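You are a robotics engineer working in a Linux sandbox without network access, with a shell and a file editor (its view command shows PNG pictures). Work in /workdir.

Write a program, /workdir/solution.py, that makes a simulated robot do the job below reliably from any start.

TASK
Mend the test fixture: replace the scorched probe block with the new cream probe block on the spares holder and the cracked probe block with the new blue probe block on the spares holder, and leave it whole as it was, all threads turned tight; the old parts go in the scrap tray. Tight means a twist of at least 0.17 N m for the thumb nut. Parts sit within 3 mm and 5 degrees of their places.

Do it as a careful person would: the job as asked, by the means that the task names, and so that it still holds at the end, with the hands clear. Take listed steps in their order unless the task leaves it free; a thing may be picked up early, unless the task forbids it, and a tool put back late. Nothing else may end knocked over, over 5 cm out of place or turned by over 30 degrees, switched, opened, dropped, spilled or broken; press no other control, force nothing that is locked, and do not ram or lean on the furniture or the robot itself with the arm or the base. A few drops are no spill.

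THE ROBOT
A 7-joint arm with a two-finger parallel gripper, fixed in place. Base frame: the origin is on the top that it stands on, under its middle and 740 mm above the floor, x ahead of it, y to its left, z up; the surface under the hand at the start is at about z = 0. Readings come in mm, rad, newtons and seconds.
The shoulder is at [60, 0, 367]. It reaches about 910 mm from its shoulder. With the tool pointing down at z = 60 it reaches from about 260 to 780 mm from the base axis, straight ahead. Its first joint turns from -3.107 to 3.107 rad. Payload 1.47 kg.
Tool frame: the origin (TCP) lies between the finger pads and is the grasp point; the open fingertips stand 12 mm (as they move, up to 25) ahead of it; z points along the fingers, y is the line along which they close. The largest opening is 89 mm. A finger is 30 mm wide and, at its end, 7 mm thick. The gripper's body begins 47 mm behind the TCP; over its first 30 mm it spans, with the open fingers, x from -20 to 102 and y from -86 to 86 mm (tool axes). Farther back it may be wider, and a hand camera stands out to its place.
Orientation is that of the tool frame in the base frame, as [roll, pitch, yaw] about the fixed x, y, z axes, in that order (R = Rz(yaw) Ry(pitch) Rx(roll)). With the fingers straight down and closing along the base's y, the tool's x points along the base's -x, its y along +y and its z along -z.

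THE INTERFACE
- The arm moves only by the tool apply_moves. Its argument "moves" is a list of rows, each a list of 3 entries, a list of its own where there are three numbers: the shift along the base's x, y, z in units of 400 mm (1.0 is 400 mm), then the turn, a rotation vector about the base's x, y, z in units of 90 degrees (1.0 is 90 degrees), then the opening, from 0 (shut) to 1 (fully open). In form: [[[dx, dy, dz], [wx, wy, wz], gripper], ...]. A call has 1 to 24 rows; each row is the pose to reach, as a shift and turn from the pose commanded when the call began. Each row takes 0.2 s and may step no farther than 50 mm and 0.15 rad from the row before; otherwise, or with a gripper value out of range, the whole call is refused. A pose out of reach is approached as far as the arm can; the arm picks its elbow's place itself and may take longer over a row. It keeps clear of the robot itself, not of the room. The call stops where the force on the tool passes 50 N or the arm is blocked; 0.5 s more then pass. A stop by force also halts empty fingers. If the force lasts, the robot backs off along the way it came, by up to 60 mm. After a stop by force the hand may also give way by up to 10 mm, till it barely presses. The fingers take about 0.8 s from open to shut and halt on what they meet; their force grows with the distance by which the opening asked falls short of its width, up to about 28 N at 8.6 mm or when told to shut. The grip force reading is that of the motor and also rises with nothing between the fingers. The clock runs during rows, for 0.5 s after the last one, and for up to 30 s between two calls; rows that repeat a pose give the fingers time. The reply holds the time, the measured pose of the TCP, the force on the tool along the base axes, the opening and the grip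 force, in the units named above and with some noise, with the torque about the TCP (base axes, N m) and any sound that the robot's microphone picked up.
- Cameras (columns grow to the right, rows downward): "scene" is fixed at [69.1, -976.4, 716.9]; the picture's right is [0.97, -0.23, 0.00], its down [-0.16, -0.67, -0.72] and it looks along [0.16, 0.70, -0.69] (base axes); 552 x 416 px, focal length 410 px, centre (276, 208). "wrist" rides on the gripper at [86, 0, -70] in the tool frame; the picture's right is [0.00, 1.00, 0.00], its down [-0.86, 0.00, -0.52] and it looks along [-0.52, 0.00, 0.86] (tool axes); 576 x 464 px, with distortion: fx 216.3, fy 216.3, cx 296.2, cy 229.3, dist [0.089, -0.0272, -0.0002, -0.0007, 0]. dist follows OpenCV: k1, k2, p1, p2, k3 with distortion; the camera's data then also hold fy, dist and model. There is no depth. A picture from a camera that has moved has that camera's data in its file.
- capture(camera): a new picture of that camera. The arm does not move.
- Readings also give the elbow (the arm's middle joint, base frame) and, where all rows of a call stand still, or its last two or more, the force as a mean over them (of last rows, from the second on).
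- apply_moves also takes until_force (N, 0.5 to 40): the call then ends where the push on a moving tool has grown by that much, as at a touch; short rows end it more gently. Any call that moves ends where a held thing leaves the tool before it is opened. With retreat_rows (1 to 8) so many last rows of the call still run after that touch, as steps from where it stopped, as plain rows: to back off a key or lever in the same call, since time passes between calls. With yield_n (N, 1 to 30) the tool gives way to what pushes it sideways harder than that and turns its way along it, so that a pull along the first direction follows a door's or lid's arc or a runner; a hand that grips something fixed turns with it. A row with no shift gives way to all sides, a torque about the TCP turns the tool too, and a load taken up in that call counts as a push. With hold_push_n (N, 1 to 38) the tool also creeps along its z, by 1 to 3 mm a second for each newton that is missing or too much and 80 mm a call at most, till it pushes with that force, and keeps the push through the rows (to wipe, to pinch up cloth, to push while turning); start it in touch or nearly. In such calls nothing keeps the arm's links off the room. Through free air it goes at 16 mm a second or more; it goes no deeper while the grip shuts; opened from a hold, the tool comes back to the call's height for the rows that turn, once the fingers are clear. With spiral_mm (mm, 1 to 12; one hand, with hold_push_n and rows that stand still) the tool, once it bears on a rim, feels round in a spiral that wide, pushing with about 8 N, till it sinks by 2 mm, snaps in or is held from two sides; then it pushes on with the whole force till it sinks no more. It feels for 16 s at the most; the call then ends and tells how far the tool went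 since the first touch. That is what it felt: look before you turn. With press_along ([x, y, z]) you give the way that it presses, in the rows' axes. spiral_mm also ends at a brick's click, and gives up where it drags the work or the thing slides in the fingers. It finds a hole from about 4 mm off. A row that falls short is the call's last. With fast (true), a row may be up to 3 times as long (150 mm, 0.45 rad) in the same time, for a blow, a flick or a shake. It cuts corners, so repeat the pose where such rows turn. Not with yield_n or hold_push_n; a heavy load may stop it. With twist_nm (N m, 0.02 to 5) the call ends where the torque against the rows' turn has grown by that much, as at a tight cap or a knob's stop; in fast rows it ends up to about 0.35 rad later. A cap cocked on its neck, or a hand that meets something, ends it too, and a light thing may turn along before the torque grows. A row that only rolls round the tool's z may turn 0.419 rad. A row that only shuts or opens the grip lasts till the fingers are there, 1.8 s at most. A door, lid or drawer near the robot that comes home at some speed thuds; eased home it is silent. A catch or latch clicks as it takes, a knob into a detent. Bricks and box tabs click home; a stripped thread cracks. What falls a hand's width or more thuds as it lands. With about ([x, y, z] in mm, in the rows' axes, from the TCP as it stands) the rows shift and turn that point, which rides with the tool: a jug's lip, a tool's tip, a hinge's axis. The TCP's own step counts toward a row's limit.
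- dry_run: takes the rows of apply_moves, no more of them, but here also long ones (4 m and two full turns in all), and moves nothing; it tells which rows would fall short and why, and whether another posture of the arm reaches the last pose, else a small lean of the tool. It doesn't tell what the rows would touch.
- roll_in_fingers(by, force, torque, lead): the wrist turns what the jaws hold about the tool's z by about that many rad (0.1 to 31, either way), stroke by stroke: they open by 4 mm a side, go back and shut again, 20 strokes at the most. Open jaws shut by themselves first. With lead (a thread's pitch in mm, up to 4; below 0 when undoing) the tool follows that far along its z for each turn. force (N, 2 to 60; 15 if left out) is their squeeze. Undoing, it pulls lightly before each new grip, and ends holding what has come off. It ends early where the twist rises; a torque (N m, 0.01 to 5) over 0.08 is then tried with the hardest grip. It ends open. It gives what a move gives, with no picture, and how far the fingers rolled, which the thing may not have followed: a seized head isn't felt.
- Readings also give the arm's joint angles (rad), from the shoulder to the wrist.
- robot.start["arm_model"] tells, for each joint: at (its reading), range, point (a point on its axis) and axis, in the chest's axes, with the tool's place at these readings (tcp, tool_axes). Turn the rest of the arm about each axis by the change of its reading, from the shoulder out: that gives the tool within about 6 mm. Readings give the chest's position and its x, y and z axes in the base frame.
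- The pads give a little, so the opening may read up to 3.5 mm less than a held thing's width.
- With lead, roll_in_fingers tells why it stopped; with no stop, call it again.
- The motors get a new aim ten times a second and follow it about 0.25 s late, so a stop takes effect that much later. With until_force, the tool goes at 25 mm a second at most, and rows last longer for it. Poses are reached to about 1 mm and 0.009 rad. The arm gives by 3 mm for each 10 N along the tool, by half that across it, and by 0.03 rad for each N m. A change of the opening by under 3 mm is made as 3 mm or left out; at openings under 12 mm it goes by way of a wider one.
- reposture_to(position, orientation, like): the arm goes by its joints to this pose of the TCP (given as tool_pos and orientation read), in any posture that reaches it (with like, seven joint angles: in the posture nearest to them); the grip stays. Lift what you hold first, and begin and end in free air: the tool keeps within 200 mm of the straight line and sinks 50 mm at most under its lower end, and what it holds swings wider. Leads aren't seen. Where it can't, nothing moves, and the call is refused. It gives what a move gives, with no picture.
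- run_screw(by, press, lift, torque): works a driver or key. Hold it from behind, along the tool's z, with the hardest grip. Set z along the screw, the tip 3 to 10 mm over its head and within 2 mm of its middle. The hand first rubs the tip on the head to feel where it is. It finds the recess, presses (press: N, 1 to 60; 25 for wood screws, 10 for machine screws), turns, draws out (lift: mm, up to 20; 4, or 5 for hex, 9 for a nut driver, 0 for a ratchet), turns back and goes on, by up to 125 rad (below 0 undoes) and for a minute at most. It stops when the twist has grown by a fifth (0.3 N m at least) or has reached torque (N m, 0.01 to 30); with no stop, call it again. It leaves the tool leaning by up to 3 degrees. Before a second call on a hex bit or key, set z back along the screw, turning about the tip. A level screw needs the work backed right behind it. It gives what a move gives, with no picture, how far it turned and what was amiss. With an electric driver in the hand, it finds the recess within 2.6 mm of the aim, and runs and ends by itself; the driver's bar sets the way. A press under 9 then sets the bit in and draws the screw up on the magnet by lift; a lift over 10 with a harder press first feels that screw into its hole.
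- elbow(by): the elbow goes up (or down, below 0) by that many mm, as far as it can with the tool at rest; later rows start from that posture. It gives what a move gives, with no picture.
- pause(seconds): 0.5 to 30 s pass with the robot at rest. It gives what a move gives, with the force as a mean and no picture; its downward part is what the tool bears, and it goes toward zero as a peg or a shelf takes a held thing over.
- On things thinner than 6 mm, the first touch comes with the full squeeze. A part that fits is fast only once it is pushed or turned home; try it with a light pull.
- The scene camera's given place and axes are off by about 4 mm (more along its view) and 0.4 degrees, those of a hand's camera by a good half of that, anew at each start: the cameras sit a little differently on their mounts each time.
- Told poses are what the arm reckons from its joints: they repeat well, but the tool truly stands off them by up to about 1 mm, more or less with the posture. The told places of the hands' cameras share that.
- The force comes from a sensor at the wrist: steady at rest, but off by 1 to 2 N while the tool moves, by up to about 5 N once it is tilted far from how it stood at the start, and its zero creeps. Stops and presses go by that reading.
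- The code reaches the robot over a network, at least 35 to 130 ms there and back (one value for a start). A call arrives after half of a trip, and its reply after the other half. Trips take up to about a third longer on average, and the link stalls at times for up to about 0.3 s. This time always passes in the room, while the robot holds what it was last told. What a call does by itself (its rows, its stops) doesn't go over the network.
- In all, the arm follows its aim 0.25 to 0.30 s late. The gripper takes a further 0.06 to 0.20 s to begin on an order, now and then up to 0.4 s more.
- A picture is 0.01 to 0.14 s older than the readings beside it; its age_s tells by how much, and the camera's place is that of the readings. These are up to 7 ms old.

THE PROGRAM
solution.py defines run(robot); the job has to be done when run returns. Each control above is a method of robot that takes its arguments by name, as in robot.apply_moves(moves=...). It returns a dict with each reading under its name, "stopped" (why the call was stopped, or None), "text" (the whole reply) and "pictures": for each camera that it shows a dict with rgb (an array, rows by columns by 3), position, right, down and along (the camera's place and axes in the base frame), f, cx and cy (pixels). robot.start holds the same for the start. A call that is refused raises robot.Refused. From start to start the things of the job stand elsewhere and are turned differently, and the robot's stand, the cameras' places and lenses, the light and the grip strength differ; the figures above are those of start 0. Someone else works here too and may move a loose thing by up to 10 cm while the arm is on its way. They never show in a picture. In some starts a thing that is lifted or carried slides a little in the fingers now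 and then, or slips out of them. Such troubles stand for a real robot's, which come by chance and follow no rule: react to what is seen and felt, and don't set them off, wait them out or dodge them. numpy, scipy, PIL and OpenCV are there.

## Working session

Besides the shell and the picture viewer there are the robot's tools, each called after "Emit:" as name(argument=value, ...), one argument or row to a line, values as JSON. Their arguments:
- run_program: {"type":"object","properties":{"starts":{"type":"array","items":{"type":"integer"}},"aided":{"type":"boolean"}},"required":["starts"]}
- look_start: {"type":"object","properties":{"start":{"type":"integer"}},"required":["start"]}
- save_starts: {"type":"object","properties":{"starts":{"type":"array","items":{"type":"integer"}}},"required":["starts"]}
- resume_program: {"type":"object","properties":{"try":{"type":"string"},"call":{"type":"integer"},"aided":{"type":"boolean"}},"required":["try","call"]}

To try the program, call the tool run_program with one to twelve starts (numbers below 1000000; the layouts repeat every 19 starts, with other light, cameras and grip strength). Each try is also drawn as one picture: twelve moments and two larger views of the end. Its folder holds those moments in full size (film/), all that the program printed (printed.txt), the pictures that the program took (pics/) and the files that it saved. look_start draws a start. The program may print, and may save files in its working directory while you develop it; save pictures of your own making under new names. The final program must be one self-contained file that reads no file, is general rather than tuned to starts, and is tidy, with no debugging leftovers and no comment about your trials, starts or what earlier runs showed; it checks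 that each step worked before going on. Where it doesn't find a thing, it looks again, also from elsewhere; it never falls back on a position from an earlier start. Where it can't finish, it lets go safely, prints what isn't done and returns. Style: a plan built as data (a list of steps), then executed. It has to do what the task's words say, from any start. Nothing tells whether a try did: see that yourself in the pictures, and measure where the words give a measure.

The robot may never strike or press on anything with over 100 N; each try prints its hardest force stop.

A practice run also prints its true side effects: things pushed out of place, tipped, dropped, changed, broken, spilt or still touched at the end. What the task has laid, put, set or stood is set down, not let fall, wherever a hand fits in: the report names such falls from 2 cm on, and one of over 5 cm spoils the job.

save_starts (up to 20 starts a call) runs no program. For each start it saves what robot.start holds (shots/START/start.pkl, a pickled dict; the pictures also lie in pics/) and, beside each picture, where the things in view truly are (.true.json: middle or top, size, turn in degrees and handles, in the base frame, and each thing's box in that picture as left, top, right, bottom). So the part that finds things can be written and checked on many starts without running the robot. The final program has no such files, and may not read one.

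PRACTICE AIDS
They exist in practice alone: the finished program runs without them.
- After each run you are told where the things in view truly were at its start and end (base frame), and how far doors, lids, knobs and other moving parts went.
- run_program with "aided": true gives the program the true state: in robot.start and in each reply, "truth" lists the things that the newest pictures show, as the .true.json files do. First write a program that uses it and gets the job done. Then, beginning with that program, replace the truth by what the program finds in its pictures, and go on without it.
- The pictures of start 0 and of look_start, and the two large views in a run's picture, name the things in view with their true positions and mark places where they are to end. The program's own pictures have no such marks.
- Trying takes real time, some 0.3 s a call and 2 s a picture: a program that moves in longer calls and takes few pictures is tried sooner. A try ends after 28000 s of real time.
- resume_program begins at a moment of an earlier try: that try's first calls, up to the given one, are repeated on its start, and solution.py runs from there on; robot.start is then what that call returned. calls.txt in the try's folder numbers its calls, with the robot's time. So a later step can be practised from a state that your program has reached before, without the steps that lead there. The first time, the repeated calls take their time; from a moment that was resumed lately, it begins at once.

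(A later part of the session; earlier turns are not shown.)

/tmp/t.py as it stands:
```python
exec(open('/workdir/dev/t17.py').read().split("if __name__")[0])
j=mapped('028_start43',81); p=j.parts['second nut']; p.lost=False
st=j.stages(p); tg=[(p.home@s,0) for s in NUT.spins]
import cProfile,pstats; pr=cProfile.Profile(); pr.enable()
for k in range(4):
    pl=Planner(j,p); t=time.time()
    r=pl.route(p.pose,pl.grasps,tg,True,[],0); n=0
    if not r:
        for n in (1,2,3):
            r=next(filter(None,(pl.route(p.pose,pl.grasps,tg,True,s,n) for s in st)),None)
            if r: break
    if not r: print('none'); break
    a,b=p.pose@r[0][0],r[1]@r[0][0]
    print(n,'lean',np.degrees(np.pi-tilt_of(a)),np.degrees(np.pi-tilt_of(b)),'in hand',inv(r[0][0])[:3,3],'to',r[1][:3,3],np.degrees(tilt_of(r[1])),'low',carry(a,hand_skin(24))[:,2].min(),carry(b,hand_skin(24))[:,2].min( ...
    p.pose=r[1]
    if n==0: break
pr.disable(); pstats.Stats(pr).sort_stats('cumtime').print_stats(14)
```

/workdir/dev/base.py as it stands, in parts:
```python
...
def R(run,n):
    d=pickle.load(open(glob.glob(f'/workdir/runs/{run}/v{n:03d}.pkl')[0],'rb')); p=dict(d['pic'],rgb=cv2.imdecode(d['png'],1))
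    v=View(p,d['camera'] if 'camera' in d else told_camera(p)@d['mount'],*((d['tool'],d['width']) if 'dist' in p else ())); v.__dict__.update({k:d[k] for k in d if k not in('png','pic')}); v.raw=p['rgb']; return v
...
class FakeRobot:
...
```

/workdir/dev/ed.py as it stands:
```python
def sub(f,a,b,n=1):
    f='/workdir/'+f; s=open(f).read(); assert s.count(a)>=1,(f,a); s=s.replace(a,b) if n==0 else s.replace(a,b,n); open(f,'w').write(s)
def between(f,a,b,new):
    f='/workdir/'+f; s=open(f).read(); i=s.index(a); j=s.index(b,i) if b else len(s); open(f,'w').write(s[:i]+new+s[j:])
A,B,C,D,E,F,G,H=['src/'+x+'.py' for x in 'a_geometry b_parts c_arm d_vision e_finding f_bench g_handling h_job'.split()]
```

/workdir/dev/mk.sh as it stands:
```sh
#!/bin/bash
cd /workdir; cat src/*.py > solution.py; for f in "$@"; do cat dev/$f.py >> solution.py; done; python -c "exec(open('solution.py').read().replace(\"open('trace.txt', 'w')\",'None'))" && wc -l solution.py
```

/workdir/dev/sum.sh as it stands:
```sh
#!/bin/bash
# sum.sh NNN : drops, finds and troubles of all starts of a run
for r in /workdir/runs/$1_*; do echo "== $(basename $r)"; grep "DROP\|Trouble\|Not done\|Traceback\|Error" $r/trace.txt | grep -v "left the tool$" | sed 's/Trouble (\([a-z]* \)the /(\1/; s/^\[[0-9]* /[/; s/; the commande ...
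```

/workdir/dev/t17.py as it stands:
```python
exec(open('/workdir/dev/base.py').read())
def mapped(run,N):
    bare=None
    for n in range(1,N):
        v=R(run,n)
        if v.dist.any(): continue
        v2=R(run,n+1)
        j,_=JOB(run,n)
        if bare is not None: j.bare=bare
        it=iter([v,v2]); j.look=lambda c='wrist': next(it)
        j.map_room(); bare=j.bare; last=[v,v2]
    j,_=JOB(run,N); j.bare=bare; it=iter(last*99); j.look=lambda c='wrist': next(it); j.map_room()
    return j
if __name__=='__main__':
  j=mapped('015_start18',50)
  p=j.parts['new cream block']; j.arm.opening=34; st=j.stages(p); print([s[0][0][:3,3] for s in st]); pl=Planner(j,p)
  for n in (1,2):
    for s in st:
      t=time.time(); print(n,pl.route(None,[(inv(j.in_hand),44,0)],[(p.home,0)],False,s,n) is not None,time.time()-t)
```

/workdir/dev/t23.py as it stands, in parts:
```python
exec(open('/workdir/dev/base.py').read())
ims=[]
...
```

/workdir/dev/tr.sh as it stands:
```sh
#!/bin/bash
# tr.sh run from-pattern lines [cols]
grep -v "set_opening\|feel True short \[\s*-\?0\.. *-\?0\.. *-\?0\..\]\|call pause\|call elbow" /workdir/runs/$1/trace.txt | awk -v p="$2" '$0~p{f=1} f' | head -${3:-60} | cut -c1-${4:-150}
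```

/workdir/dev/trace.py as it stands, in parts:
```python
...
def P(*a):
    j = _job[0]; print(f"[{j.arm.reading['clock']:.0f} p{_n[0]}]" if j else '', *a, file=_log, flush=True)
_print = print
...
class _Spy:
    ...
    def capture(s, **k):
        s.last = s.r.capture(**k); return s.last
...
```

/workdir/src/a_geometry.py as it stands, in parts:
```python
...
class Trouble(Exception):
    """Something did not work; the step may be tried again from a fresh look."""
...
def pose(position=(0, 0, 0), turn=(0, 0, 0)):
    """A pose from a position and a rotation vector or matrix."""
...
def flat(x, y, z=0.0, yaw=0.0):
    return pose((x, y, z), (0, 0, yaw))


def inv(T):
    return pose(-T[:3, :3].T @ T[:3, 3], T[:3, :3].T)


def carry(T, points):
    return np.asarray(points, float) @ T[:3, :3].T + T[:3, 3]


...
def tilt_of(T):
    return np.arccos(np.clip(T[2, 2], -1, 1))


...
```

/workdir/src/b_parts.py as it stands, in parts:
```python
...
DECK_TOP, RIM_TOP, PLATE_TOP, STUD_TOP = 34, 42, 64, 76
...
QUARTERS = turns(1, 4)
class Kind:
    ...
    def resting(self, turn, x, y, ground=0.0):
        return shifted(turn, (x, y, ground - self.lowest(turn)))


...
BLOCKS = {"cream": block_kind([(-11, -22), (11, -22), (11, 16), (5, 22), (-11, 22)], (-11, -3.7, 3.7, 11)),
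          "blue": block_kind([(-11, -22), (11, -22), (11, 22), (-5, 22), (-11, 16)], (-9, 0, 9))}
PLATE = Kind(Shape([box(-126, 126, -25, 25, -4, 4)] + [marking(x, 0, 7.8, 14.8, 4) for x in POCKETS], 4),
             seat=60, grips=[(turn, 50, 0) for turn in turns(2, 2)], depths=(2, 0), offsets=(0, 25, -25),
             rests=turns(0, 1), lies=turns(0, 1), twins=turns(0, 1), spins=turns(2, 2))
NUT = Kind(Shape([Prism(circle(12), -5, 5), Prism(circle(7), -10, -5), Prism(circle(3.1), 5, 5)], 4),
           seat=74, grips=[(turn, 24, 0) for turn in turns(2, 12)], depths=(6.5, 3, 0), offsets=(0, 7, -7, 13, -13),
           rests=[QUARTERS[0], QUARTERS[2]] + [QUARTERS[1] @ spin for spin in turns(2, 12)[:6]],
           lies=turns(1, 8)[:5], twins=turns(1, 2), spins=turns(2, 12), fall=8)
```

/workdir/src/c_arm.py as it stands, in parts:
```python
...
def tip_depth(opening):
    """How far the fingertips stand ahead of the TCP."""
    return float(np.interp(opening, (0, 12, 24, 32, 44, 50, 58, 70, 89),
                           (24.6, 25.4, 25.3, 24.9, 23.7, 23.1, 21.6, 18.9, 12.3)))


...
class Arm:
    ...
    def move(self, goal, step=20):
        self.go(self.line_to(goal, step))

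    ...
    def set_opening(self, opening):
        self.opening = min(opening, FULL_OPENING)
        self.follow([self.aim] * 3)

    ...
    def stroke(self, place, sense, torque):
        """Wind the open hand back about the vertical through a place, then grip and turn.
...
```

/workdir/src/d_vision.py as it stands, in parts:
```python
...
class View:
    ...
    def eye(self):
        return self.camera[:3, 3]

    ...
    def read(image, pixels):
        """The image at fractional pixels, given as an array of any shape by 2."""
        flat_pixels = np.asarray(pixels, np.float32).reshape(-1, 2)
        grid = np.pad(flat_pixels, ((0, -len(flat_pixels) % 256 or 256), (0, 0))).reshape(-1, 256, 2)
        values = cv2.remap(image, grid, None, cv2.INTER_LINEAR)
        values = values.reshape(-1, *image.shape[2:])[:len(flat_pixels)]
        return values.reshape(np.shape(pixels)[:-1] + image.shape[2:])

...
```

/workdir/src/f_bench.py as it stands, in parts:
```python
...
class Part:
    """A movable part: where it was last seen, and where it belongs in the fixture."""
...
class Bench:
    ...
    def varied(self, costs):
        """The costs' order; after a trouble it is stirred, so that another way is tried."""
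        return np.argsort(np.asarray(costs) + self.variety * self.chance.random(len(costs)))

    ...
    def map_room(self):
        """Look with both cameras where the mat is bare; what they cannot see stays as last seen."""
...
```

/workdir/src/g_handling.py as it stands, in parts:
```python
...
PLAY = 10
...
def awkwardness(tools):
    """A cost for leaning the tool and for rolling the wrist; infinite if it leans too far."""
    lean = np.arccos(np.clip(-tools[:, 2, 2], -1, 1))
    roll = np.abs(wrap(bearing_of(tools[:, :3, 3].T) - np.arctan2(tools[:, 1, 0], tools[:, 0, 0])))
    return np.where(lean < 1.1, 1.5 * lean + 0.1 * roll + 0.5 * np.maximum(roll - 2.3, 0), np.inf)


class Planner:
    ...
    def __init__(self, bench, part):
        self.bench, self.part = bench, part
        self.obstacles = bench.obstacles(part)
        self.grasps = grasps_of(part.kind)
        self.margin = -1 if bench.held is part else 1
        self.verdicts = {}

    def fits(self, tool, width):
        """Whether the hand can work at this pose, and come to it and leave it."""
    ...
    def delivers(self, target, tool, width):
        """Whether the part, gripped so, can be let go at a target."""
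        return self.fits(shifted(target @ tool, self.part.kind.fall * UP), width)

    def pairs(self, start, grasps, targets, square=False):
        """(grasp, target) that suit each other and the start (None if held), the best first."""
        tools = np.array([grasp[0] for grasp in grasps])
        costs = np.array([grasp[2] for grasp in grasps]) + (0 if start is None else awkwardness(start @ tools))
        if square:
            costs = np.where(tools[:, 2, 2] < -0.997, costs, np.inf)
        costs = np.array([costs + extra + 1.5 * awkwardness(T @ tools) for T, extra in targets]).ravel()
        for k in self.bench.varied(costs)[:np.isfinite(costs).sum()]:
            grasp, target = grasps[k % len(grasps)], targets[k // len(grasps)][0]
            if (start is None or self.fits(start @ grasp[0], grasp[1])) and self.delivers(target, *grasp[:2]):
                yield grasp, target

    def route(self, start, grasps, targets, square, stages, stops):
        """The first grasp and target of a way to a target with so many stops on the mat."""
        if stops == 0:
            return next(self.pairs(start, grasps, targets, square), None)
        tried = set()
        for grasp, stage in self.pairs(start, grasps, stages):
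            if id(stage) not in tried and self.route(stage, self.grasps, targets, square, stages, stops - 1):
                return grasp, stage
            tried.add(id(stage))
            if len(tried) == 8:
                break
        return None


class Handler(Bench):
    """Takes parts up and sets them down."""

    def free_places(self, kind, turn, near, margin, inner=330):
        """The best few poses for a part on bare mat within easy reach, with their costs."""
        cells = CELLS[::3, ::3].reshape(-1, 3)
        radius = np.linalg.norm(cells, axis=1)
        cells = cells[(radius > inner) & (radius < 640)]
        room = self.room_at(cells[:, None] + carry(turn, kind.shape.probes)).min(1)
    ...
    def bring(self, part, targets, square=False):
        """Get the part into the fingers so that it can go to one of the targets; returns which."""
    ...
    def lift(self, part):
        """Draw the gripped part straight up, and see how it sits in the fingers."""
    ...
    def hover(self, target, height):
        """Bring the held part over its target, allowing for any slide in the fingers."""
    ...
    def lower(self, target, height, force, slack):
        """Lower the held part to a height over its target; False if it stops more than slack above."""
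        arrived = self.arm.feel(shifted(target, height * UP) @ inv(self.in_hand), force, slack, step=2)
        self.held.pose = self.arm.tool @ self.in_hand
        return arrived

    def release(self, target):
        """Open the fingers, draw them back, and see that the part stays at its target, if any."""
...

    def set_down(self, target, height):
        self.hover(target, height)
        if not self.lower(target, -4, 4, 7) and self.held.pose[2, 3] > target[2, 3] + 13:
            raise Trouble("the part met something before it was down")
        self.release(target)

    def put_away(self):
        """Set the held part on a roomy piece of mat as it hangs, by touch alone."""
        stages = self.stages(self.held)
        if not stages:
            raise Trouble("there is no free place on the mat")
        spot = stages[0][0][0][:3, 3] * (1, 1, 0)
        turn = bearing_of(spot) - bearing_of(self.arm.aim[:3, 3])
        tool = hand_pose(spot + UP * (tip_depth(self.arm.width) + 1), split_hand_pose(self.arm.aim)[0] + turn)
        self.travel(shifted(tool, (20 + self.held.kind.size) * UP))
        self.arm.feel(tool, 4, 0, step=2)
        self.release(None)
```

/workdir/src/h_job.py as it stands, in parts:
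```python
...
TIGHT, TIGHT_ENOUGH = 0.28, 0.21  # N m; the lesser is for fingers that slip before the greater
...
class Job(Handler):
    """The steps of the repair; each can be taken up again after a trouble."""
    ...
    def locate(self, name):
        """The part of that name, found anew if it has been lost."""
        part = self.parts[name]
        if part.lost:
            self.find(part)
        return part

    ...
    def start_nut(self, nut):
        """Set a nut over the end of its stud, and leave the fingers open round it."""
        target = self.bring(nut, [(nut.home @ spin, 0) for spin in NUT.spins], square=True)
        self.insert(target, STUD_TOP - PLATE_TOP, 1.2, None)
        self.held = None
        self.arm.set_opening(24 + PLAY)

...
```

```bash
cd /workdir; dev/tr.sh 030_start53 "DROP first nut" 42 170 | sed 's/ j \[.*\]//' | uniq -f2 | awk '!/roll_in/ || (++n%4==1)'; echo; dev/tr.sh 030_start54 "DROP second nut" 42 170 | sed 's/ j \[.*\]//' | awk '!/roll_in/ || (++n%4==1)'; dev/tr.sh 030_start55 "DROP second nut" 12 170;  dev/tr.sh 030_start52 "DROP second nut" 12 170
```

```text
[962 p86] DROP first nut at [-104.  -124.1   18. ] yaw 55.3 tilt 0.0 w 22.9
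[962 p86] Trouble (screw the first thumb nut tight): the part left the fingers
[967 p86] route stops 0 w 24 grasp [-0.2  0.4 18.9] to [-111.7    0.2   74. ] yaw 89.9 tilt 0.0 
[971 p86] call reposture_to  z 211.3 w 22.9 None {} 
[974 p87] refit_held d [-0.8  0.1  8.3] [ 0.  1. -0.] share 0.87 kept 0.11 at [-112.4   -0.6   82.7] yaw 90.0 tilt 1.0 
[992 p87] call roll_in_fingers 4.0 z 106.4 w 36.0 None {'fingers rolled': 3.997} 
[1060 p87] call roll_in_fingers 4.0 z 104.4 w 34.5 None {'fingers rolled': 3.997} 
[1114 p87] call roll_in_fingers 4.0 z 105.6 w 0.0 the jaws are shut, and hold nothing {'fingers rolled': 0.0} 
[1126 p87] call roll_in_fingers 4.0 z 105.5 w 0.0 the jaws are shut, and hold nothing {'fingers rolled': 0.0} 
[1146 p87] call roll_in_fingers 4.0 z 105.6 w 0.0 the jaws are shut, and hold nothing {'fingers rolled': 0.0} 
[1150 p87] Trouble (screw the first thumb nut tight): the nut did not come tight
[1161 p89] result red n2 s15 [-112.3    0.3   74.8] yaw 43.2 tilt 1.7 share 0.87 lead 0.43 
[1161 p89] route stops 0 w 24 grasp [ 0.  -0.  18.8] to [-112.3    0.3   74.8] yaw 89.9 tilt 0.0 
[1166 p90] confirm [-112.3    0.3   74.8] yaw 86.9 tilt 0.0 d [-0.1  0.  -0. ] share 0.91
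[1232 p90] call roll_in_fingers 4.0 z 91.9 w 36.5 the twist at the wrist rose to the torque asked for {'fingers roll
[1250 p91] confirm [-111.7    0.2   72.6] yaw 89.9 tilt 0.0 d [-0.   0.  -1.4] share 0.90
[1250 p91] Done: screw the first thumb nut tight
[1250 p91] route stops 0 w 24 grasp [ 0.  -0.  18.8] to [112.3   0.1  74. ] yaw 89.9 tilt 0.0 
[1258 p92] confirm [ 121.  -125.7   10. ] yaw 61.4 tilt 0.0 d [-0.4 -0.1 -0. ] share 0.92
[1268 p92] DROP second nut at [ 121.6 -125.9   32.2] yaw 61.4 tilt 0.0 w 13.6
[1268 p92] Trouble (screw the second thumb nut tight): the part left the fingers
[1284 p94] result red n2 s10 [ 120.9 -125.6   10. ] yaw 73.5 tilt 0.0 share 0.88 lead 0.42 
[1284 p94] route stops 0 w 24 grasp [ 0.  -0.  18.8] to [112.3   0.1  74. ] yaw 59.9 tilt 0.0 
[1290 p95] confirm [ 121.3 -125.6   10. ] yaw 51.6 tilt 0.0 d [ 0.  -0.4 -0. ] share 0.90

[1115 p86] DROP second nut at [112.4  -0.6  88.8] yaw -0.3 tilt 0.1 w 23.6
[1115 p86] Trouble (screw the second thumb nut tight): the part left the fingers
[1120 p86] route stops 0 w 24 grasp [-0.2 -0.1 18.3] to [112.3  -0.8  74. ] yaw -0.3 tilt 0.0 
[1123 p87] refit_held d [-0.1  0.   8.4] [0.  1.2 0. ] share 0.95 kept 0.27 at [111.9  -1.   82.1] yaw -0.3 tilt 1.3 
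[1141 p87] call roll_in_fingers 4.0 z 106.1 w 35.3 None {'fingers rolled': 3.997} 
[1208 p87] call roll_in_fingers 4.0 z 104.0 w 35.0 None {'fingers rolled': 3.997} 
[1257 p87] call roll_in_fingers 4.0 z 106.8 w 0.0 the jaws are shut, and hold nothing {'fingers rolled': 0.0} 
[1269 p87] call roll_in_fingers 4.0 z 106.7 w 0.0 the jaws are shut, and hold nothing {'fingers rolled': 0.0} 
[1281 p87] call roll_in_fingers 4.0 z 106.7 w 0.0 the jaws are shut, and hold nothing {'fingers rolled': 0.0} 
[1292 p87] Trouble (screw the second thumb nut tight): the nut did not come tight
[1306 p89] result red n2 s15 [111.9  -0.8  76.7] yaw 136.8 tilt 0.6 share 0.90 lead 0.45 
[1306 p89] route stops 0 w 24 grasp [ 0.  -0.  18.8] to [111.9  -0.8  76.7] yaw -0.3 tilt 0.0 
[1312 p90] confirm [112.1  -0.5  76.7] yaw 6.2 tilt 0.0 d [0.2 0.2 0. ] share 0.88
[1329 p90] call roll_in_fingers 4.0 z 95.5 w 34.6 None {'fingers rolled': 3.997} 
[1398 p90] call roll_in_fingers 4.0 z 94.0 w 34.6 None {'fingers rolled': 3.997} 
[1432 p91] confirm [112.2  -0.8  73.5] yaw -0.3 tilt 0.0 d [-0.  -0.  -0.5] share 0.90
[1432 p91] Done: screw the second thumb nut tight
[1432 p92] find_tray [269.2  -0.7   0. ] yaw -0.4 tilt 0.0 
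[1439 p94] find_tray [270.3  -1.3   0. ] yaw 0.1 tilt 0.0 
[1439 p94] confirm [231.4  -1.9  15. ] yaw -0.9 tilt 0.0 d [-0.2 -1.   0. ] share 0.84
[1439 p94] confirm [271.3  -0.8  15. ] yaw 0.0 tilt 0.0 d [ 0.  -0.2 -0. ] share 0.93
[1439 p94] Done: check that the scorched block lies in the tray
[501 p27] DROP second nut at [117.8 -30.7  99.3] yaw 164.0 tilt 0.3 w 14.4
[501 p27] Trouble (lay the second thumb nut aside): a move did not arrive: stopped: the held thing left the tool
[521 p29] call reposture_to  z 310.1 w 88.8 j [-1.11, 0.283, -0.003, 1.731, 0.002, 1.127, 1.265] None {} 
[534 p34] result red n2 s10 [ 140.6 -364.2   12. ] yaw -137.8 tilt 90.0 share 0.85 lead 0.28 
[534 p34] Done: lay the second thumb nut aside
[534 p36] route stops 0 w 50 grasp [ 0.  -0.  21.1] to [ -25.  -280.1    4. ] yaw -0.0 tilt 0.0 
[541 p37] confirm [ 0.3  0.2 60. ] yaw -0.1 tilt 0.0 d [ 0.2 -0.3  0. ] share 0.92
[548 p38] refit_held d [-0.1 -0.  -0.1] [-0.   0.1  0.2] share 0.86 kept 0.86 at [ 0.2  0.6 85.8] yaw -0.3 tilt 0.0 
[548 p38] route stops 0 w 50 grasp [ 0.1 -0.  21.3] to [ -25.  -280.1    4. ] yaw -0.0 tilt 0.0 
[555 p38] DROP plate at [ -25.2 -280.    48.3] yaw -0.3 tilt 0.0 w 39.6
[555 p38] Trouble (lay the guide plate aside): a move did not arrive: stopped: the held thing left the tool
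[570 p40] result pale n2 s2 [ -25.2 -279.7    4. ] yaw -1.1 tilt 0.0 share 0.89 lead 0.89 
[1084 p87] DROP second nut at [ 105.7 -125.3  102.2] yaw 1.1 tilt 0.0 w 14.3
[1084 p87] Trouble (screw the second thumb nut tight): a move did not arrive: stopped: the held thing left the tool
[1101 p89] result red n2 s10 [ 105.5 -125.4   10. ] yaw -50.1 tilt 0.0 share 0.90 lead 0.45 
[1101 p89] route stops 0 w 24 grasp [ 0.   0.  18.8] to [112.1   0.   74. ] yaw -0.1 tilt 0.0 
[1108 p90] confirm [ 105.5 -125.6   10. ] yaw 0.7 tilt 0.0 d [ 0.  -0.2  0. ] share 0.94
[1116 p91] refit_held d [-0.1  0.  -0. ] [-0.  0. -0.] share 0.93 kept 0.93 at [ 105.1 -125.8   35.6] yaw 0.7 tilt 0.0 
[1116 p91] route stops 0 w 24 grasp [-0.2 -0.1 19.2] to [112.1   0.   74. ] yaw -0.1 tilt 0.0 
[1120 p92] refit_held d [-0.  0. -0.] [-0. -0. -0.] share 0.88 kept 0.88 at [111.9   0.7  91.6] yaw 0.1 tilt 0.3 
[1138 p92] call roll_in_fingers 4.0 z 98.9 w 36.0 j [0.693, 0.663, -0.236, 1.831, 0.239, 0.677, 1.841] None {'fingers rolled': 3.997} 
[1155 p92] call roll_in_fingers 4.0 z 98.0 w 35.7 j [0.707, 0.665, -0.246, 1.834, 0.241, 0.672, 1.838] None {'fingers rolled': 3.997} 
[1172 p92] call roll_in_fingers 4.0 z 97.3 w 35.3 j [0.712, 0.665, -0.253, 1.841, 0.257, 0.661, 1.834] None {'fingers rolled': 3.997} 
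[1188 p92] call roll_in_fingers 4.0 z 96.8 w 34.3 j [0.719, 0.667, -0.258, 1.84, 0.258, 0.661, 1.833] None {'fingers rolled': 3.997} 
```

```bash
cd /workdir; cat > /tmp/e.py <<'EOF'
exec(open('/workdir/dev/ed.py').read())
between(H,"        nut.lost, stops = True, []","        self.arm.opening = 24 + PLAY\n        self.arm.move(backed","""        nut.lost, stops = True, []
        lowest = PLATE_TOP + tip_depth(24) + 2
        while len(stops) < 20 and sum("rose to the torque" in stop for stop in stops) < 2:
            place = (*nut.home[:2, 3], np.clip(self.arm.aim[2, 3], lowest, lowest + 8))
            stops.append(self.arm.stroke(place, 1, TIGHT if len(stops) < 14 else TIGHT_ENOUGH))
            if "hold nothing" in stops[-1]:
                break
""")
EOF
python /tmp/e.py; cat > dev/flip.py <<'EOF'


def _flip(self, name):
    nut = self.locate(name)
    if not self.held and tilt_of(nut.pose) > 3: P('FLIPPED', D(nut.pose)); return
    self.map_room()
    near = carry(self.fixture, (self.chance.uniform(-150, 150), -110, 0))
    targets = [(NUT.resting(flat(0, 0, 0, y) @ QUARTERS[2], *T[:2, 3]), c) for T, c in self.free_places(NUT, np.eye(4), near, 40) for y in np.arange(12) * np.pi / 6]
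    self.set_down(self.bring(nut, targets), 20); P('FLIPPED', D(nut.pose))
def _right(self, name):
    nut = self.locate(name)
    self.start_nut(nut); self.arm.set_opening(24 - PLAY); self.lift(nut)
PLAN = PLAN[:6] + [("flip", _flip, "first nut"), ("screw", Job.screw_on, "first nut")]
def _quiet(*a, **k):
    if k: return _print(*a, **k)
    if not str(a[0]).startswith(('Done', 'Trouble')): _print(*a)
    P(*a)
print = _quiet
EOF
dev/mk.sh trace flip
```

```text
1817 solution.py
```

Emit:
run_program(
  starts=[56,57,58],
  aided=true,
)

```text
start 56: the program ran to its end; ended at 703 s after 164 calls; force stops 0; side effects: none; picture: runs/031_start56/film.png
truly, at the start (base frame, mm): cream probe block middle [310.0, -440.0, 51.0], turned -90.0 degrees; cream probe block middle [361.0, -265.0, 11.0], turned 61.0 degrees; blue probe block middle [425.0, -147.0, 17.0], turned -110.0 degrees; blue probe block middle [310.0, -560.0, 51.0], turned -90.0 degrees; guide plate middle [310.0, -500.0, 60.0], turned -90.0 degrees; thumb nut middle [310.0, -388.0, 72.0], turned -90.0 degrees; thumb nut middle [310.0, -612.0, 72.0], turned -90.0 degrees; scorched probe block middle [310.0, -480.0, 51.0], turned -90.0 degrees; cracked probe block middle [310.0, -520.0, 51.0], turned -90.0 degrees; scrap top [310.0, -770.0, 4.0], turned -90.0 degrees; spares holder middle [284.0, -246.0, 6.0], turned -80.0 degrees; leaflet middle [559.0, -451.0, 133.0], turned -100.0 degrees
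truly, at the end (base frame, mm): cream probe block middle [310.0, -440.0, 51.0], turned -90.0 degrees; cream probe block middle [361.0, -265.0, 11.0], turned 61.0 degrees; blue probe block middle [425.0, -147.0, 17.0], turned -110.0 degrees; blue probe block middle [310.0, -560.0, 51.0], turned -90.0 degrees; guide plate middle [310.0, -500.0, 60.0], turned -90.0 degrees; thumb nut middle [181.0, -390.0, 8.0], turned -78.0 degrees; thumb nut middle [310.0, -612.0, 72.0], turned -90.0 degrees; scorched probe block middle [310.0, -480.0, 51.0], turned -90.0 degrees; cracked probe block middle [310.0, -520.0, 51.0], turned -90.0 degrees; scrap top [310.0, -770.0, 4.0], turned -90.0 degrees; spares holder middle [284.0, -246.0, 6.0], turned -80.0 degrees; leaflet middle [559.0, -451.0, 133.0], turned -100.0 degrees; scrap tray middle [310.0, -770.0, 18.0], turned -90.0 degrees
Not done: flip; screw
clock 702.5 pictures 72

start 57: the program ran to its end; ended at 708 s after 169 calls; force stops 0; side effects: none; picture: runs/031_start57/film.png
truly, at the start (base frame, mm): cream probe block middle [260.0, -290.0, 51.0], turned -90.0 degrees; cream probe block middle [142.0, -433.0, 17.0], turned -29.0 degrees; blue probe block middle [280.0, 44.0, 17.0], turned 102.0 degrees; blue probe block middle [260.0, -410.0, 51.0], turned -90.0 degrees; guide plate middle [260.0, -350.0, 60.0], turned -90.0 degrees; thumb nut middle [260.0, -238.0, 72.0], turned -90.0 degrees; thumb nut middle [260.0, -462.0, 72.0], turned -90.0 degrees; scorched probe block middle [260.0, -330.0, 51.0], turned -90.0 degrees; cracked probe block middle [260.0, -370.0, 51.0], turned -90.0 degrees; scrap top [260.0, -620.0, 4.0], turned -90.0 degrees; scrap tray middle [260.0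, -620.0, 18.0], turned -90.0 degrees
truly, at the end (base frame, mm): cream probe block middle [260.0, -290.0, 51.0], turned -90.0 degrees; cream probe block middle [142.0, -433.0, 17.0], turned -29.0 degrees; blue probe block middle [280.0, 44.0, 17.0], turned 102.0 degrees; blue probe block middle [260.0, -410.0, 51.0], turned -90.0 degrees; guide plate middle [260.0, -350.0, 60.0], turned -90.0 degrees; thumb nut middle [120.0, -317.0, 8.0], turned -116.0 degrees; thumb nut middle [260.0, -462.0, 72.0], turned -90.0 degrees; scorched probe block middle [260.0, -330.0, 51.0], turned -90.0 degrees; cracked probe block middle [260.0, -370.0, 51.0], turned -90.0 degrees; scrap top [260.0, -620.0, 4.0], turned -90.0 degrees; leaflet middle [464.0, -285.0, 133.0], turned -76.0 degrees; spares holder middle [260.0, -85.0, 6.0], turned -90.0 degrees; scrap tray middle [260.0, -620.0, 18.0], turned -90.0 degrees
Not done: flip; screw
clock 707.5 pictures 72

start 58: the program ran to its end; ended at 724 s after 166 calls; force stops 0; side effects: none; picture: runs/031_start58/film.png
truly, at the start (base frame, mm): cream probe block middle [190.0, 440.0, 51.0], turned 90.0 degrees; cream probe block middle [140.0, 310.0, 19.0], turned 86.0 degrees; blue probe block middle [293.0, 183.0, 17.0], turned 172.0 degrees; blue probe block middle [190.0, 560.0, 51.0], turned 90.0 degrees; guide plate middle [190.0, 500.0, 60.0], turned 90.0 degrees; thumb nut middle [190.0, 388.0, 72.0], turned 90.0 degrees; thumb nut middle [190.0, 612.0, 72.0], turned 90.0 degrees; scorched probe block middle [190.0, 480.0, 51.0], turned 90.0 degrees; cracked probe block middle [190.0, 520.0, 51.0], turned 90.0 degrees; scrap top [190.0, 770.0, 4.0], turned 90.0 degrees; leaflet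 middle [-87.0, 514.0, 133.0], turned 84.0 degrees
truly, at the end (base frame, mm): cream probe block middle [190.0, 440.0, 51.0], turned 90.0 degrees; cream probe block middle [140.0, 310.0, 19.0], turned 86.0 degrees; blue probe block middle [293.0, 183.0, 17.0], turned 172.0 degrees; blue probe block middle [190.0, 560.0, 51.0], turned 90.0 degrees; guide plate middle [190.0, 500.0, 60.0], turned 90.0 degrees; thumb nut middle [316.0, 392.0, 8.0], turned 84.0 degrees; thumb nut middle [190.0, 612.0, 72.0], turned 90.0 degrees; scorched probe block middle [190.0, 480.0, 51.0], turned 90.0 degrees; cracked probe block middle [190.0, 520.0, 51.0], turned 90.0 degrees; scrap top [190.0, 770.0, 4.0], turned 90.0 degrees; spares holder middle [155.0, 231.0, 6.0], turned 103.0 degrees; leaflet middle [-87.0, 514.0, 133.0], turned 84.0 degrees; scrap tray middle [190.0, 770.0, 18.0], turned 90.0 degrees
Not done: flip; screw
clock 724.3 pictures 72
```

```bash
cd /workdir; dev/sum.sh 031; dev/tr.sh 031_start56 "Done: lay the first" 70 150 | grep -v "roll_in\|None" | cut -c1-135
```

```text
== 031_start56
12 [p27] Trouble (flip): no grip suits the part
[p72] Not done: flip; screw
== 031_start57
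12 [p27] Trouble (flip): no grip suits the part
[p72] Not done: flip; screw
== 031_start58
12 [p27] Trouble (flip): no grip suits the part
[p72] Not done: flip; screw
[302 p23] Done: lay the first thumb nut aside
[302 p27] Trouble (flip): no grip suits the part
[337 p31] Trouble (flip): no grip suits the part
[373 p35] Trouble (flip): no grip suits the part
[409 p39] Trouble (flip): no grip suits the part
[441 p43] Trouble (flip): no grip suits the part
[473 p47] Trouble (flip): no grip suits the part
[505 p51] Trouble (flip): no grip suits the part
[538 p55] Trouble (flip): no grip suits the part
[570 p59] Trouble (flip): no grip suits the part
[602 p63] Trouble (flip): no grip suits the part
[634 p67] Trouble (flip): no grip suits the part
```

```bash
cd /workdir; cat > dev/mkres.py <<'EOF'
# mkres.py RUN N "step title part" [lost names]: writes dev/res.py, which restores what the job knew at picture N
exec(open('/workdir/dev/base.py').read())
run,N,step=sys.argv[1],int(sys.argv[2]),sys.argv[3]
v=R(run,N); n=N
while R(run,n).dist.any(): n-=1
m=N
while not R(run,m).dist.any(): m-=1
w=R(run,m); tl=lambda T: None if T is None else np.round(T,6).tolist()
st=dict(fixture=tl(v.fixture),leaflet=tl(v.leaflet),tray=tl(v.tray),scene_camera=tl(R(run,n).camera),mount=tl(inv(w.tool)@w.camera))
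parts={k:(tl(T),tl(h),lost or k in sys.argv[4:],c) for k,(T,h,lost,c) in v.parts.items()}
open('/workdir/dev/res.py','w').write(f'''

def _restore(self):
    _job[0] = self
    for k, T in {st!r}.items(): setattr(self, k, np.array(T))
    for k, (T, h, lost, c) in {parts!r}.items():
        p = Part(NUT if c == 'red' else PLATE if c == 'pale' else BLOCKS['blue' if c == 'blue' else 'cream'], c, h and np.array(h))
        p.pose, p.lost, p.damaged = T and np.array(T), lost, k in ('scorched block', 'cracked block'); self.parts[k] = p
    self.map_room()
PLAN = [("restore", _restore)] + PLAN[[{step!r} in e[0] for e in PLAN].index(True):]
def _quiet(*a, **k):
    if k: return _print(*a, **k)
    if not str(a[0]).startswith(('Done', 'Trouble')): _print(*a)
    P(*a)
print = _quiet
''')
EOF
python dev/mkres.py 028_start43 76 "screw the second thumb nut tight" "second nut"; dev/mk.sh trace res
```

```text
1814 solution.py
```

Emit:
resume_program(
  try="028_start43",
  call=356,
  aided=true,
)

```text
start 43: the program crashed; ended at 1004 s after 0 calls; force stops 0; side effects: none; picture: runs/032_start43/film.png
truly, at the start (base frame, mm): cream probe block middle [424.0, 14.0, 51.0], turned -45.0 degrees; cream probe block middle [367.0, 212.0, 17.0], turned -121.0 degrees; blue probe block middle [497.0, 48.0, 17.0], turned -161.0 degrees; blue probe block middle [509.0, -71.0, 51.0], turned -45.0 degrees; guide plate middle [467.0, -28.0, 60.0], turned -45.0 degrees; thumb nut middle [387.0, 51.0, 72.0], turned -45.0 degrees; thumb nut middle [546.0, -107.0, 72.0], turned -45.0 degrees; scorched probe block middle [453.0, -14.0, 51.0], turned -45.0 degrees; cracked probe block middle [481.0, -42.0, 51.0], turned -45.0 degrees; scrap top [658.0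, -219.0, 4.0], turned -45.0 degrees; spares holder middle [279.0, 159.0, 6.0], turned -45.0 degrees
truly, at the end (base frame, mm): cream probe block middle [424.0, 14.0, 51.0], turned -45.0 degrees; cream probe block middle [453.0, -14.0, 51.0], turned -45.0 degrees; blue probe block middle [481.0, -42.0, 51.0], turned -45.0 degrees; blue probe block middle [509.0, -71.0, 51.0], turned -45.0 degrees; guide plate middle [468.0, -28.0, 60.0], turned -45.0 degrees; thumb nut middle [387.0, 51.0, 72.0], turned -71.0 degrees; thumb nut middle [446.0, -182.0, 8.0], turned -114.0 degrees; scorched probe block middle [676.0, -237.0, 21.0], turned -45.0 degrees; cracked probe block middle [641.0, -201.0, 21.0], turned -45.0 degrees; scrap top [658.0, -219.0, 4.0], turned -45.0 degrees; scrap tray middle [658.0, -219.0, 18.0], turned -45.0 degrees; leaflet middle [759.0, 72.0, 133.0], turned -27.0 degrees; torch middle [573.0, -459.0, 22.0], turned -58.0 degrees; spares holder middle [279.0, 159.0, 6.0], turned -45.0 degrees
Traceback (most recent call last):
  File "solution.py", line 1797, in run
    try: _run(_Spy(robot))
         ~~~~^^^^^^^^^^^^^
  File "solution.py", line 1718, in run
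    job = Job(robot)
  File "solution.py", line 1794, in _init2
    def _init2(s, r): _init(s, r); _job[0] = s
                      ~~~~~^^^^^^
  File "solution.py", line 955, in __init__
    self.scene_camera = told_camera(pictures["scene"])
                                    ~~~~~~~~^^^^^^^^^
KeyError: 'scene'

Traceback (most recent call last):
  File "solution.py", line 1799, in run
    _print('clock', _job[0].arm.reading['clock'], 'pictures', _n[0])
                    ^^^^^^^^^^^
AttributeError: 'NoneType' object has no attribute 'arm'
```

```bash
cd /workdir; dev/tr.sh 032_start43 "" 70 150 | grep -v "roll_in\|None" | cut -c1-135
```

```text
 Traceback (most recent call last):
  File "solution.py", line 1797, in run
    try: _run(_Spy(robot))
         ~~~~^^^^^^^^^^^^^
  File "solution.py", line 1718, in run
    job = Job(robot)
  File "solution.py", line 1794, in _init2
    def _init2(s, r): _init(s, r); _job[0] = s
                      ~~~~~^^^^^^
  File "solution.py", line 955, in __init__
    self.scene_camera = told_camera(pictures["scene"])
                                    ~~~~~~~~^^^^^^^^^
KeyError: 'scene'
```

```bash
cd /workdir; cat > /tmp/e.py <<'EOF'
exec(open('/workdir/dev/ed.py').read())
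sub('dev/mkres.py',"print = _quiet\n","""print = _quiet
_run3 = run
def run(robot):
    robot.start['pictures'] = dict(scene=robot.capture(camera='scene')['pictures']['scene'], wrist=robot.capture(camera='wrist')['pictures']['wrist'])
    robot.start.setdefault('arm_model', {FakeRobot(int(run.split('start')[1])).start['arm_model']!r})
    _run3(robot)
""")
EOF
python /tmp/e.py; python dev/mkres.py 028_start43 76 "screw the second thumb nut tight" "second nut"; dev/mk.sh trace res
```

```text
1819 solution.py
```

Emit:
resume_program(
  try="028_start43",
  call=356,
  aided=true,
)

```text
start 43: the program ran to its end; ended at 1527 s after 227 calls; force stops 0; side effects: none; picture: runs/033_start43/film.png
truly, at the start (base frame, mm): cream probe block middle [424.0, 14.0, 51.0], turned -45.0 degrees; cream probe block middle [367.0, 212.0, 17.0], turned -121.0 degrees; blue probe block middle [497.0, 48.0, 17.0], turned -161.0 degrees; blue probe block middle [509.0, -71.0, 51.0], turned -45.0 degrees; guide plate middle [467.0, -28.0, 60.0], turned -45.0 degrees; thumb nut middle [387.0, 51.0, 72.0], turned -45.0 degrees; thumb nut middle [546.0, -107.0, 72.0], turned -45.0 degrees; scorched probe block middle [453.0, -14.0, 51.0], turned -45.0 degrees; cracked probe block middle [481.0, -42.0, 51.0], turned -45.0 degrees; scrap top [658.0, -219.0, 4.0], turned -45.0 degrees; spares holder middle [279.0, 159.0, 6.0], turned -45.0 degrees
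truly, at the end (base frame, mm): cream probe block middle [424.0, 14.0, 51.0], turned -45.0 degrees; cream probe block middle [453.0, -14.0, 51.0], turned -45.0 degrees; blue probe block middle [481.0, -42.0, 51.0], turned -45.0 degrees; blue probe block middle [509.0, -71.0, 51.0], turned -45.0 degrees; guide plate middle [468.0, -28.0, 60.0], turned -45.0 degrees; thumb nut middle [387.0, 51.0, 72.0], turned -71.0 degrees; thumb nut middle [546.0, -107.0, 72.0], turned 171.0 degrees; scorched probe block middle [676.0, -237.0, 21.0], turned -45.0 degrees; cracked probe block middle [641.0, -201.0, 21.0], turned -45.0 degrees; scrap top [658.0, -219.0, 4.0], turned -45.0 degrees; spares holder middle [279.0, 159.0, 6.0], turned -45.0 degrees; leaflet middle [759.0, 72.0, 133.0], turned -27.0 degrees; scrap tray middle [658.0, -219.0, 18.0], turned -45.0 degrees
The fixture is mended.
clock 1527.2 pictures 51
```

```bash
cd /workdir; dev/tr.sh 033_start43 "" 70 150 | grep -v "roll_in\|None" | cut -c1-135
```

```text
[1004 p2] Done: restore
[1023 p5] result red n2 s10 [  94.5 -123.4    5. ] yaw -57.0 tilt 180.0 share 0.82 lead 0.25 
[1023 p7] route stops 1 w 24 grasp [-7.7 13.4 12.8] to [ 170.5 -235.5   10. ] yaw -135.0 tilt 0.0 
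[1023 p7] route stops 2 w 24 grasp [-9.4 16.3 -0. ] to [ 170.5 -235.5   11.9] yaw -90.0 tilt 90.0 
[1023 p7] route stops 3 w 24 grasp [ -6.4  11.1 -22.4] to [ 170.5 -235.5   11.9] yaw -45.0 tilt 90.0 
[1040 p8] confirm [  94.4 -123.5    5. ] yaw 50.1 tilt 180.0 d [-0.1  0.   0. ] share 0.86
[1048 p9] refit_held d [ 0.  -0.1  0. ] [-0.  0. -0.] share 0.84 kept 0.84 at [  93.9 -123.3   30.7] yaw 50.1 tilt 180.0 
[1048 p9] route stops 1 w 24 grasp [-7.7 13.4 12.8] to [ 170.5 -235.5   10. ] yaw -135.0 tilt 0.0 
[1048 p9] route stops 2 w 24 grasp [-9.4 16.3 -0. ] to [ 170.5 -235.5   11.9] yaw -90.0 tilt 90.0 
[1048 p9] route stops 3 w 24 grasp [ -6.5  11.3 -22.4] to [ 170.5 -235.5   11.9] yaw -45.0 tilt 90.0 
[1065 p10] refit_held d [-0. -0. -0.] [-0. -0. -0.] share 0.89 kept 0.89 at [ 170.2 -235.2   31.6] yaw -45.0 tilt 89.7 
[1070 p10] feel False short [-0.4  0.1  8.6] F [-0.5, 0.4, 1.3] M [0.02, -0.06, 0.0] stopped in row 3: the force on the tool changed by
[1074 p11] confirm [ 172.9 -237.1   11.9] yaw -16.8 tilt 90.0 d [ 0.5 -2.9 -0. ] share 0.52
[1074 p11] route stops 1 w 24 grasp [-7.7 13.4 12.8] to [ 170.5 -235.5   10. ] yaw -135.0 tilt 0.0 
[1074 p11] route stops 2 w 24 grasp [-9.4 16.3 -0. ] to [ 170.5 -235.5   11.9] yaw -90.0 tilt 90.0 
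[1078 p12] confirm [ 173.  -237.9   11.9] yaw -12.5 tilt 90.0 d [-0.5 -0.6  0. ] share 0.52
[1086 p13] refit_held d [-0.  0. -0.] [0. 0. 0.] share 0.41 kept 0.41 at [ 172.9 -237.7   38.1] yaw -12.5 tilt 90.0 
[1086 p13] route stops 1 w 24 grasp [-7.7 13.4 12.8] to [ 170.5 -235.5   10. ] yaw -135.0 tilt 0.0 
[1086 p13] route stops 2 w 24 grasp [-9.2 15.7 -0.3] to [ 170.5 -235.5   11.9] yaw -90.0 tilt 90.0 
[1092 p14] refit_held d [-0.  0. -0.] [ 0. -0. -0.] share 0.43 kept 0.43 at [ 171.1 -235.4   31.6] yaw -90.0 tilt 90.1 
[1096 p14] feel True short [-0.4  0.3  4.1] F [-0.1, 0.2, 1.3] M [-0.02, 0.01, -0.01] stopped in row 12: the force on the tool changed 
[1100 p15] confirm [ 170.4 -235.    11.9] yaw -90.3 tilt 90.0 d [0.2 0.4 0. ] share 0.48
[1100 p15] route stops 1 w 24 grasp [-7.7 13.4 12.8] to [ 170.5 -235.5   10. ] yaw -135.0 tilt 0.0 
[1105 p16] confirm [ 169.7 -235.1   11.9] yaw -83.8 tilt 90.0 d [-0.5  0.4  0. ] share 0.53
[1112 p16] Trouble (screw the second thumb nut tight): the part left the fingers
[1132 p18] result red n2 s10 [ 172.1 -237.6   12. ] yaw -45.0 tilt 90.0 share 0.81 lead 0.19 
[1132 p20] route stops 1 w 24 grasp [-7.7 13.4 12.8] to [ 213.2 -320.2   10. ] yaw -90.0 tilt 0.0 
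[1132 p20] route stops 2 w 24 grasp [-9.4 16.3 -0. ] to [ 213.2 -320.2   11.9] yaw -90.0 tilt 90.0 
[1142 p21] confirm [ 172.8 -238.1   12. ] yaw -142.5 tilt 90.0 d [ 0.1 -0.8 -0. ] share 0.83
[1150 p22] refit_held d [ 0.1 -0.1  0.1] [ 0. -0. -0.] share 0.78 kept 0.78 at [ 172.  -237.5   37.9] yaw -142.5 tilt 90.0 
[1150 p22] route stops 1 w 24 grasp [-7.7 13.4 12.8] to [ 213.2 -320.2   10. ] yaw -90.0 tilt 0.0 
[1150 p22] route stops 2 w 24 grasp [-9.4 16.4 -0.2] to [ 213.2 -320.2   11.9] yaw -90.0 tilt 90.0 
[1159 p23] refit_held d [ 0. -0.  0.] [ 0.  0. -0.] share 0.84 kept 0.84 at [ 213.8 -320.2   31.6] yaw -90.1 tilt 90.0 
[1163 p23] feel True short [-0.2 -0.   3.9] F [-0.2, 0.2, 1.0] M [-0.03, -0.06, -0.01] stopped in row 12: the force on the tool changed
[1166 p24] confirm [ 213.3 -320.4   11.9] yaw -89.7 tilt 90.0 d [-0.1 -0.2 -0. ] share 0.79
[1166 p24] route stops 1 w 24 grasp [-7.7 13.4 12.8] to [  85.5 -172.1   10. ] yaw -90.0 tilt 0.0 
[1171 p25] confirm [ 212.5 -320.4   11.9] yaw -89.1 tilt 90.0 d [-0.5  0.6 -0. ] share 0.96
[1179 p26] refit_held d [-0.2 -0.  -0.1] [-0.  0.  0.] share 0.95 kept 0.95 at [ 212.  -320.3   38.4] yaw -89.1 tilt 90.0 
[1179 p26] route stops 1 w 24 grasp [-7.5 12.9 12.5] to [  85.5 -172.1   10. ] yaw -90.0 tilt 0.0 
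[1185 p27] refit_held d [-2.4 -0.  -1.6] [-0.  1. -0.] share 0.94 kept 0.33 at [  84.3 -172.7   32.9] yaw -89.8 tilt 0.9 
[1185 p27] Trouble (screw the second thumb nut tight): the part has slid too far in the fingers
[1190 p29] route stops 1 w 24 grasp [-7.7 13.4 12.8] to [ 106.8 -193.3   10. ] yaw -90.0 tilt 0.0 
[1190 p29] route stops 2 w 24 grasp [-8.2 14.2  9.6] to [ 106.8 -193.3   11.9] yaw -0.0 tilt 90.0 
[1199 p30] refit_held d [-0. -0. -0.] [-0. -0.  0.] share 0.94 kept 0.94 at [ 107.2 -193.5   31.9] yaw -0.0 tilt 89.8 
[1204 p30] feel True short [-0.2 -0.4  3.1] F [-0.8, 0.2, 1.4] M [-0.03, 0.03, -0.05] stopped in row 14: the force on the tool changed 
[1207 p31] confirm [ 107.  -194.3   11.9] yaw -0.4 tilt 90.0 d [-0.5 -0.9 -0. ] share 0.95
[1207 p31] route stops 1 w 24 grasp [-9.7 16.7 11.2] to [ 149.5 -278.    10. ] yaw 45.0 tilt 0.0 
[1217 p32] confirm [ 107.  -196.5   11.9] yaw 0.6 tilt 90.0 d [-1.6 -1.5 -0. ] share 0.90
[1225 p33] refit_held d [-0. -0.  0.] [0. 0. 0.] share 0.80 kept 0.80 at [ 107.  -196.5   37.5] yaw 0.6 tilt 90.0 
[1225 p33] route stops 1 w 24 grasp [-9.8 16.8 11.3] to [ 106.8 -193.3   10. ] yaw 180.0 tilt 0.0 
[1237 p34] refit_held d [-0.  0.  0.] [ 0. -0.  0.] share 0.94 kept 0.94 at [ 107.1 -193.1   30.2] yaw 179.9 tilt 0.4 
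[1242 p34] feel False short [-0.5 -0.3  8.4] F [-0.8, 0.1, 1.2] M [-0.1, -0.02, -0.09] stopped in row 3: the force on the tool changed 
[1246 p35] confirm [ 106.9 -193.    10. ] yaw -178.2 tilt 0.0 d [0.3 0.1 0. ] share 0.97
[1246 p35] route stops 0 w 24 grasp [-0.   0.  18.8] to [111.9   0.6  74. ] yaw -104.8 tilt 0.0 
[1255 p36] confirm [ 107.1 -192.9   10. ] yaw -178.1 tilt 0.0 d [ 0.2 -0.   0. ] share 0.94
[1263 p37] refit_held d [-0.  0. -0.] [0. 0. 0.] share 0.91 kept 0.91 at [ 106.6 -193.1   36.4] yaw -178.1 tilt 0.0 
```

```bash
cd /workdir; cat > /tmp/e.py <<'EOF'
exec(open('/workdir/dev/ed.py').read())
between(G,"    def pairs(self","class Handler",'''    def pairs(self, start, grasps, targets, square=False):
        """Each target with the best grasp that suits it and the start (None if held), the best first."""
        tools = np.array([grasp[0] for grasp in grasps])
        costs = np.array([grasp[2] for grasp in grasps]) + (0 if start is None else awkwardness(start @ tools))
        if square:
            costs = np.where(tools[:, 2, 2] < -0.997, costs, np.inf)
        costs = np.array([costs + extra + 1.5 * awkwardness(T @ tools) for T, extra in targets])
        for k in self.bench.varied(costs.ravel())[:np.isfinite(costs).sum()]:
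            row, column = divmod(k, len(grasps))
            if np.isfinite(costs[row, column]):
                (tool, width, _), target = grasps[column], targets[row][0]
                if start is not None and not self.fits(start @ tool, width):
                    costs[:, column] = np.inf
                elif self.delivers(target, tool, width):
                    costs[row] = np.inf
                    yield grasps[column], target

    def route(self, start, grasps, targets, square, stages, stops):
        """The first grasp and target of a way to a target with so many stops on the mat."""
        if stops == 0:
            return next(self.pairs(start, grasps, targets, square), None)
        for grasp, stage in itertools.islice(self.pairs(start, grasps, stages), 16):
            if (id(stage), stops) not in self.dead_ends:
                if self.route(stage, self.grasps, targets, square, stages, stops - 1):
                    return grasp, stage
                self.dead_ends.add((id(stage), stops))
        return None


''')
sub(G,"        self.verdicts = {}\n","        self.verdicts, self.dead_ends = {}, set()\n")
between(G,"    def set_down(","    def put_away",'''    def set_down(self, target, height):
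        self.hover(target, height)
        self.lower(target, -4, 4, 7)
        above = self.held.pose[2, 3] - target[2, 3]
        if above > 13:
            raise Trouble("the part met something before it was down")
        self.release(target if above < 2.5 else None)

''')
EOF
python /tmp/e.py; sed -i 's/^import cProfile.*//; /pr.disable/d' /tmp/t.py; python /tmp/t.py | cut -c1-170
python - <<'EOF'
import glob,re,collections,numpy as np
sh=collections.defaultdict(list)
for f in glob.glob('/workdir/runs/02[2348]_*/trace.txt')+glob.glob('/workdir/runs/030_*/trace.txt'):
    for m in re.finditer(r'confirm \[\s*(\S+)\s+(\S+)\s+(\S+)\s*\].*tilt (\S+) .*share (\S+)',open(f).read()):
        z=float(m.group(3)); k=round(z) if z<40 else 45 if z<50 else 60 if z<65 else 74
        sh[k].append(float(m.group(5)))
for k in sorted(sh): print(k,len(sh[k]),np.sort(sh[k])[:12],np.median(sh[k]))
EOF
```

```text
2 lean 59.999999963234295 30.000000000000018 in hand [-13.    0.   22.3] to [ 420.   -315.     11.93] 90.0 low 1.767950073802389 -4.663813466934052 1.9853880405426025
1 lean 30.000000000000018 59.999999999999986 in hand [-0.  -0.  25.3] to [ 420. -315.   10.] 0.0 low 4.434262744419264 -2.9903810567665765 0.3189387321472168
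0 lean 0.0 0.0 in hand [ 0.   0.  18.8] to [ 546.17 -107.     74.  ] 0.0 low 3.4999999999999964 67.5 0.024751901626586914
4 66 [0.42 0.84 0.84 0.85 0.85 0.85 0.86 0.86 0.86 0.87 0.87 0.87] 0.89
10 140 [0.   0.01 0.01 0.28 0.9  0.9  0.9  0.91 0.92 0.92 0.92 0.92] 0.95
11 73 [0.59 0.6  0.65 0.65 0.67 0.68 0.69 0.7  0.71 0.72 0.72 0.72] 0.85
12 1 [0.92] 0.92
14 3 [0.67 0.76 0.83] 0.76
15 239 [0.12 0.13 0.16 0.17 0.21 0.23 0.66 0.67 0.68 0.68 0.69 0.69] 0.84
16 2 [0.75 0.84] 0.7949999999999999
17 2 [0.88 0.91] 0.895
18 1 [0.82] 0.82
45 273 [0.56 0.58 0.61 0.63 0.63 0.63 0.64 0.64 0.64 0.65 0.65 0.65] 0.79
60 70 [0.79 0.84 0.84 0.85 0.85 0.85 0.86 0.86 0.86 0.86 0.86 0.87] 0.91
74 137 [0.57 0.65 0.66 0.69 0.7  0.75 0.76 0.78 0.8  0.8  0.8  0.81] 0.92
```

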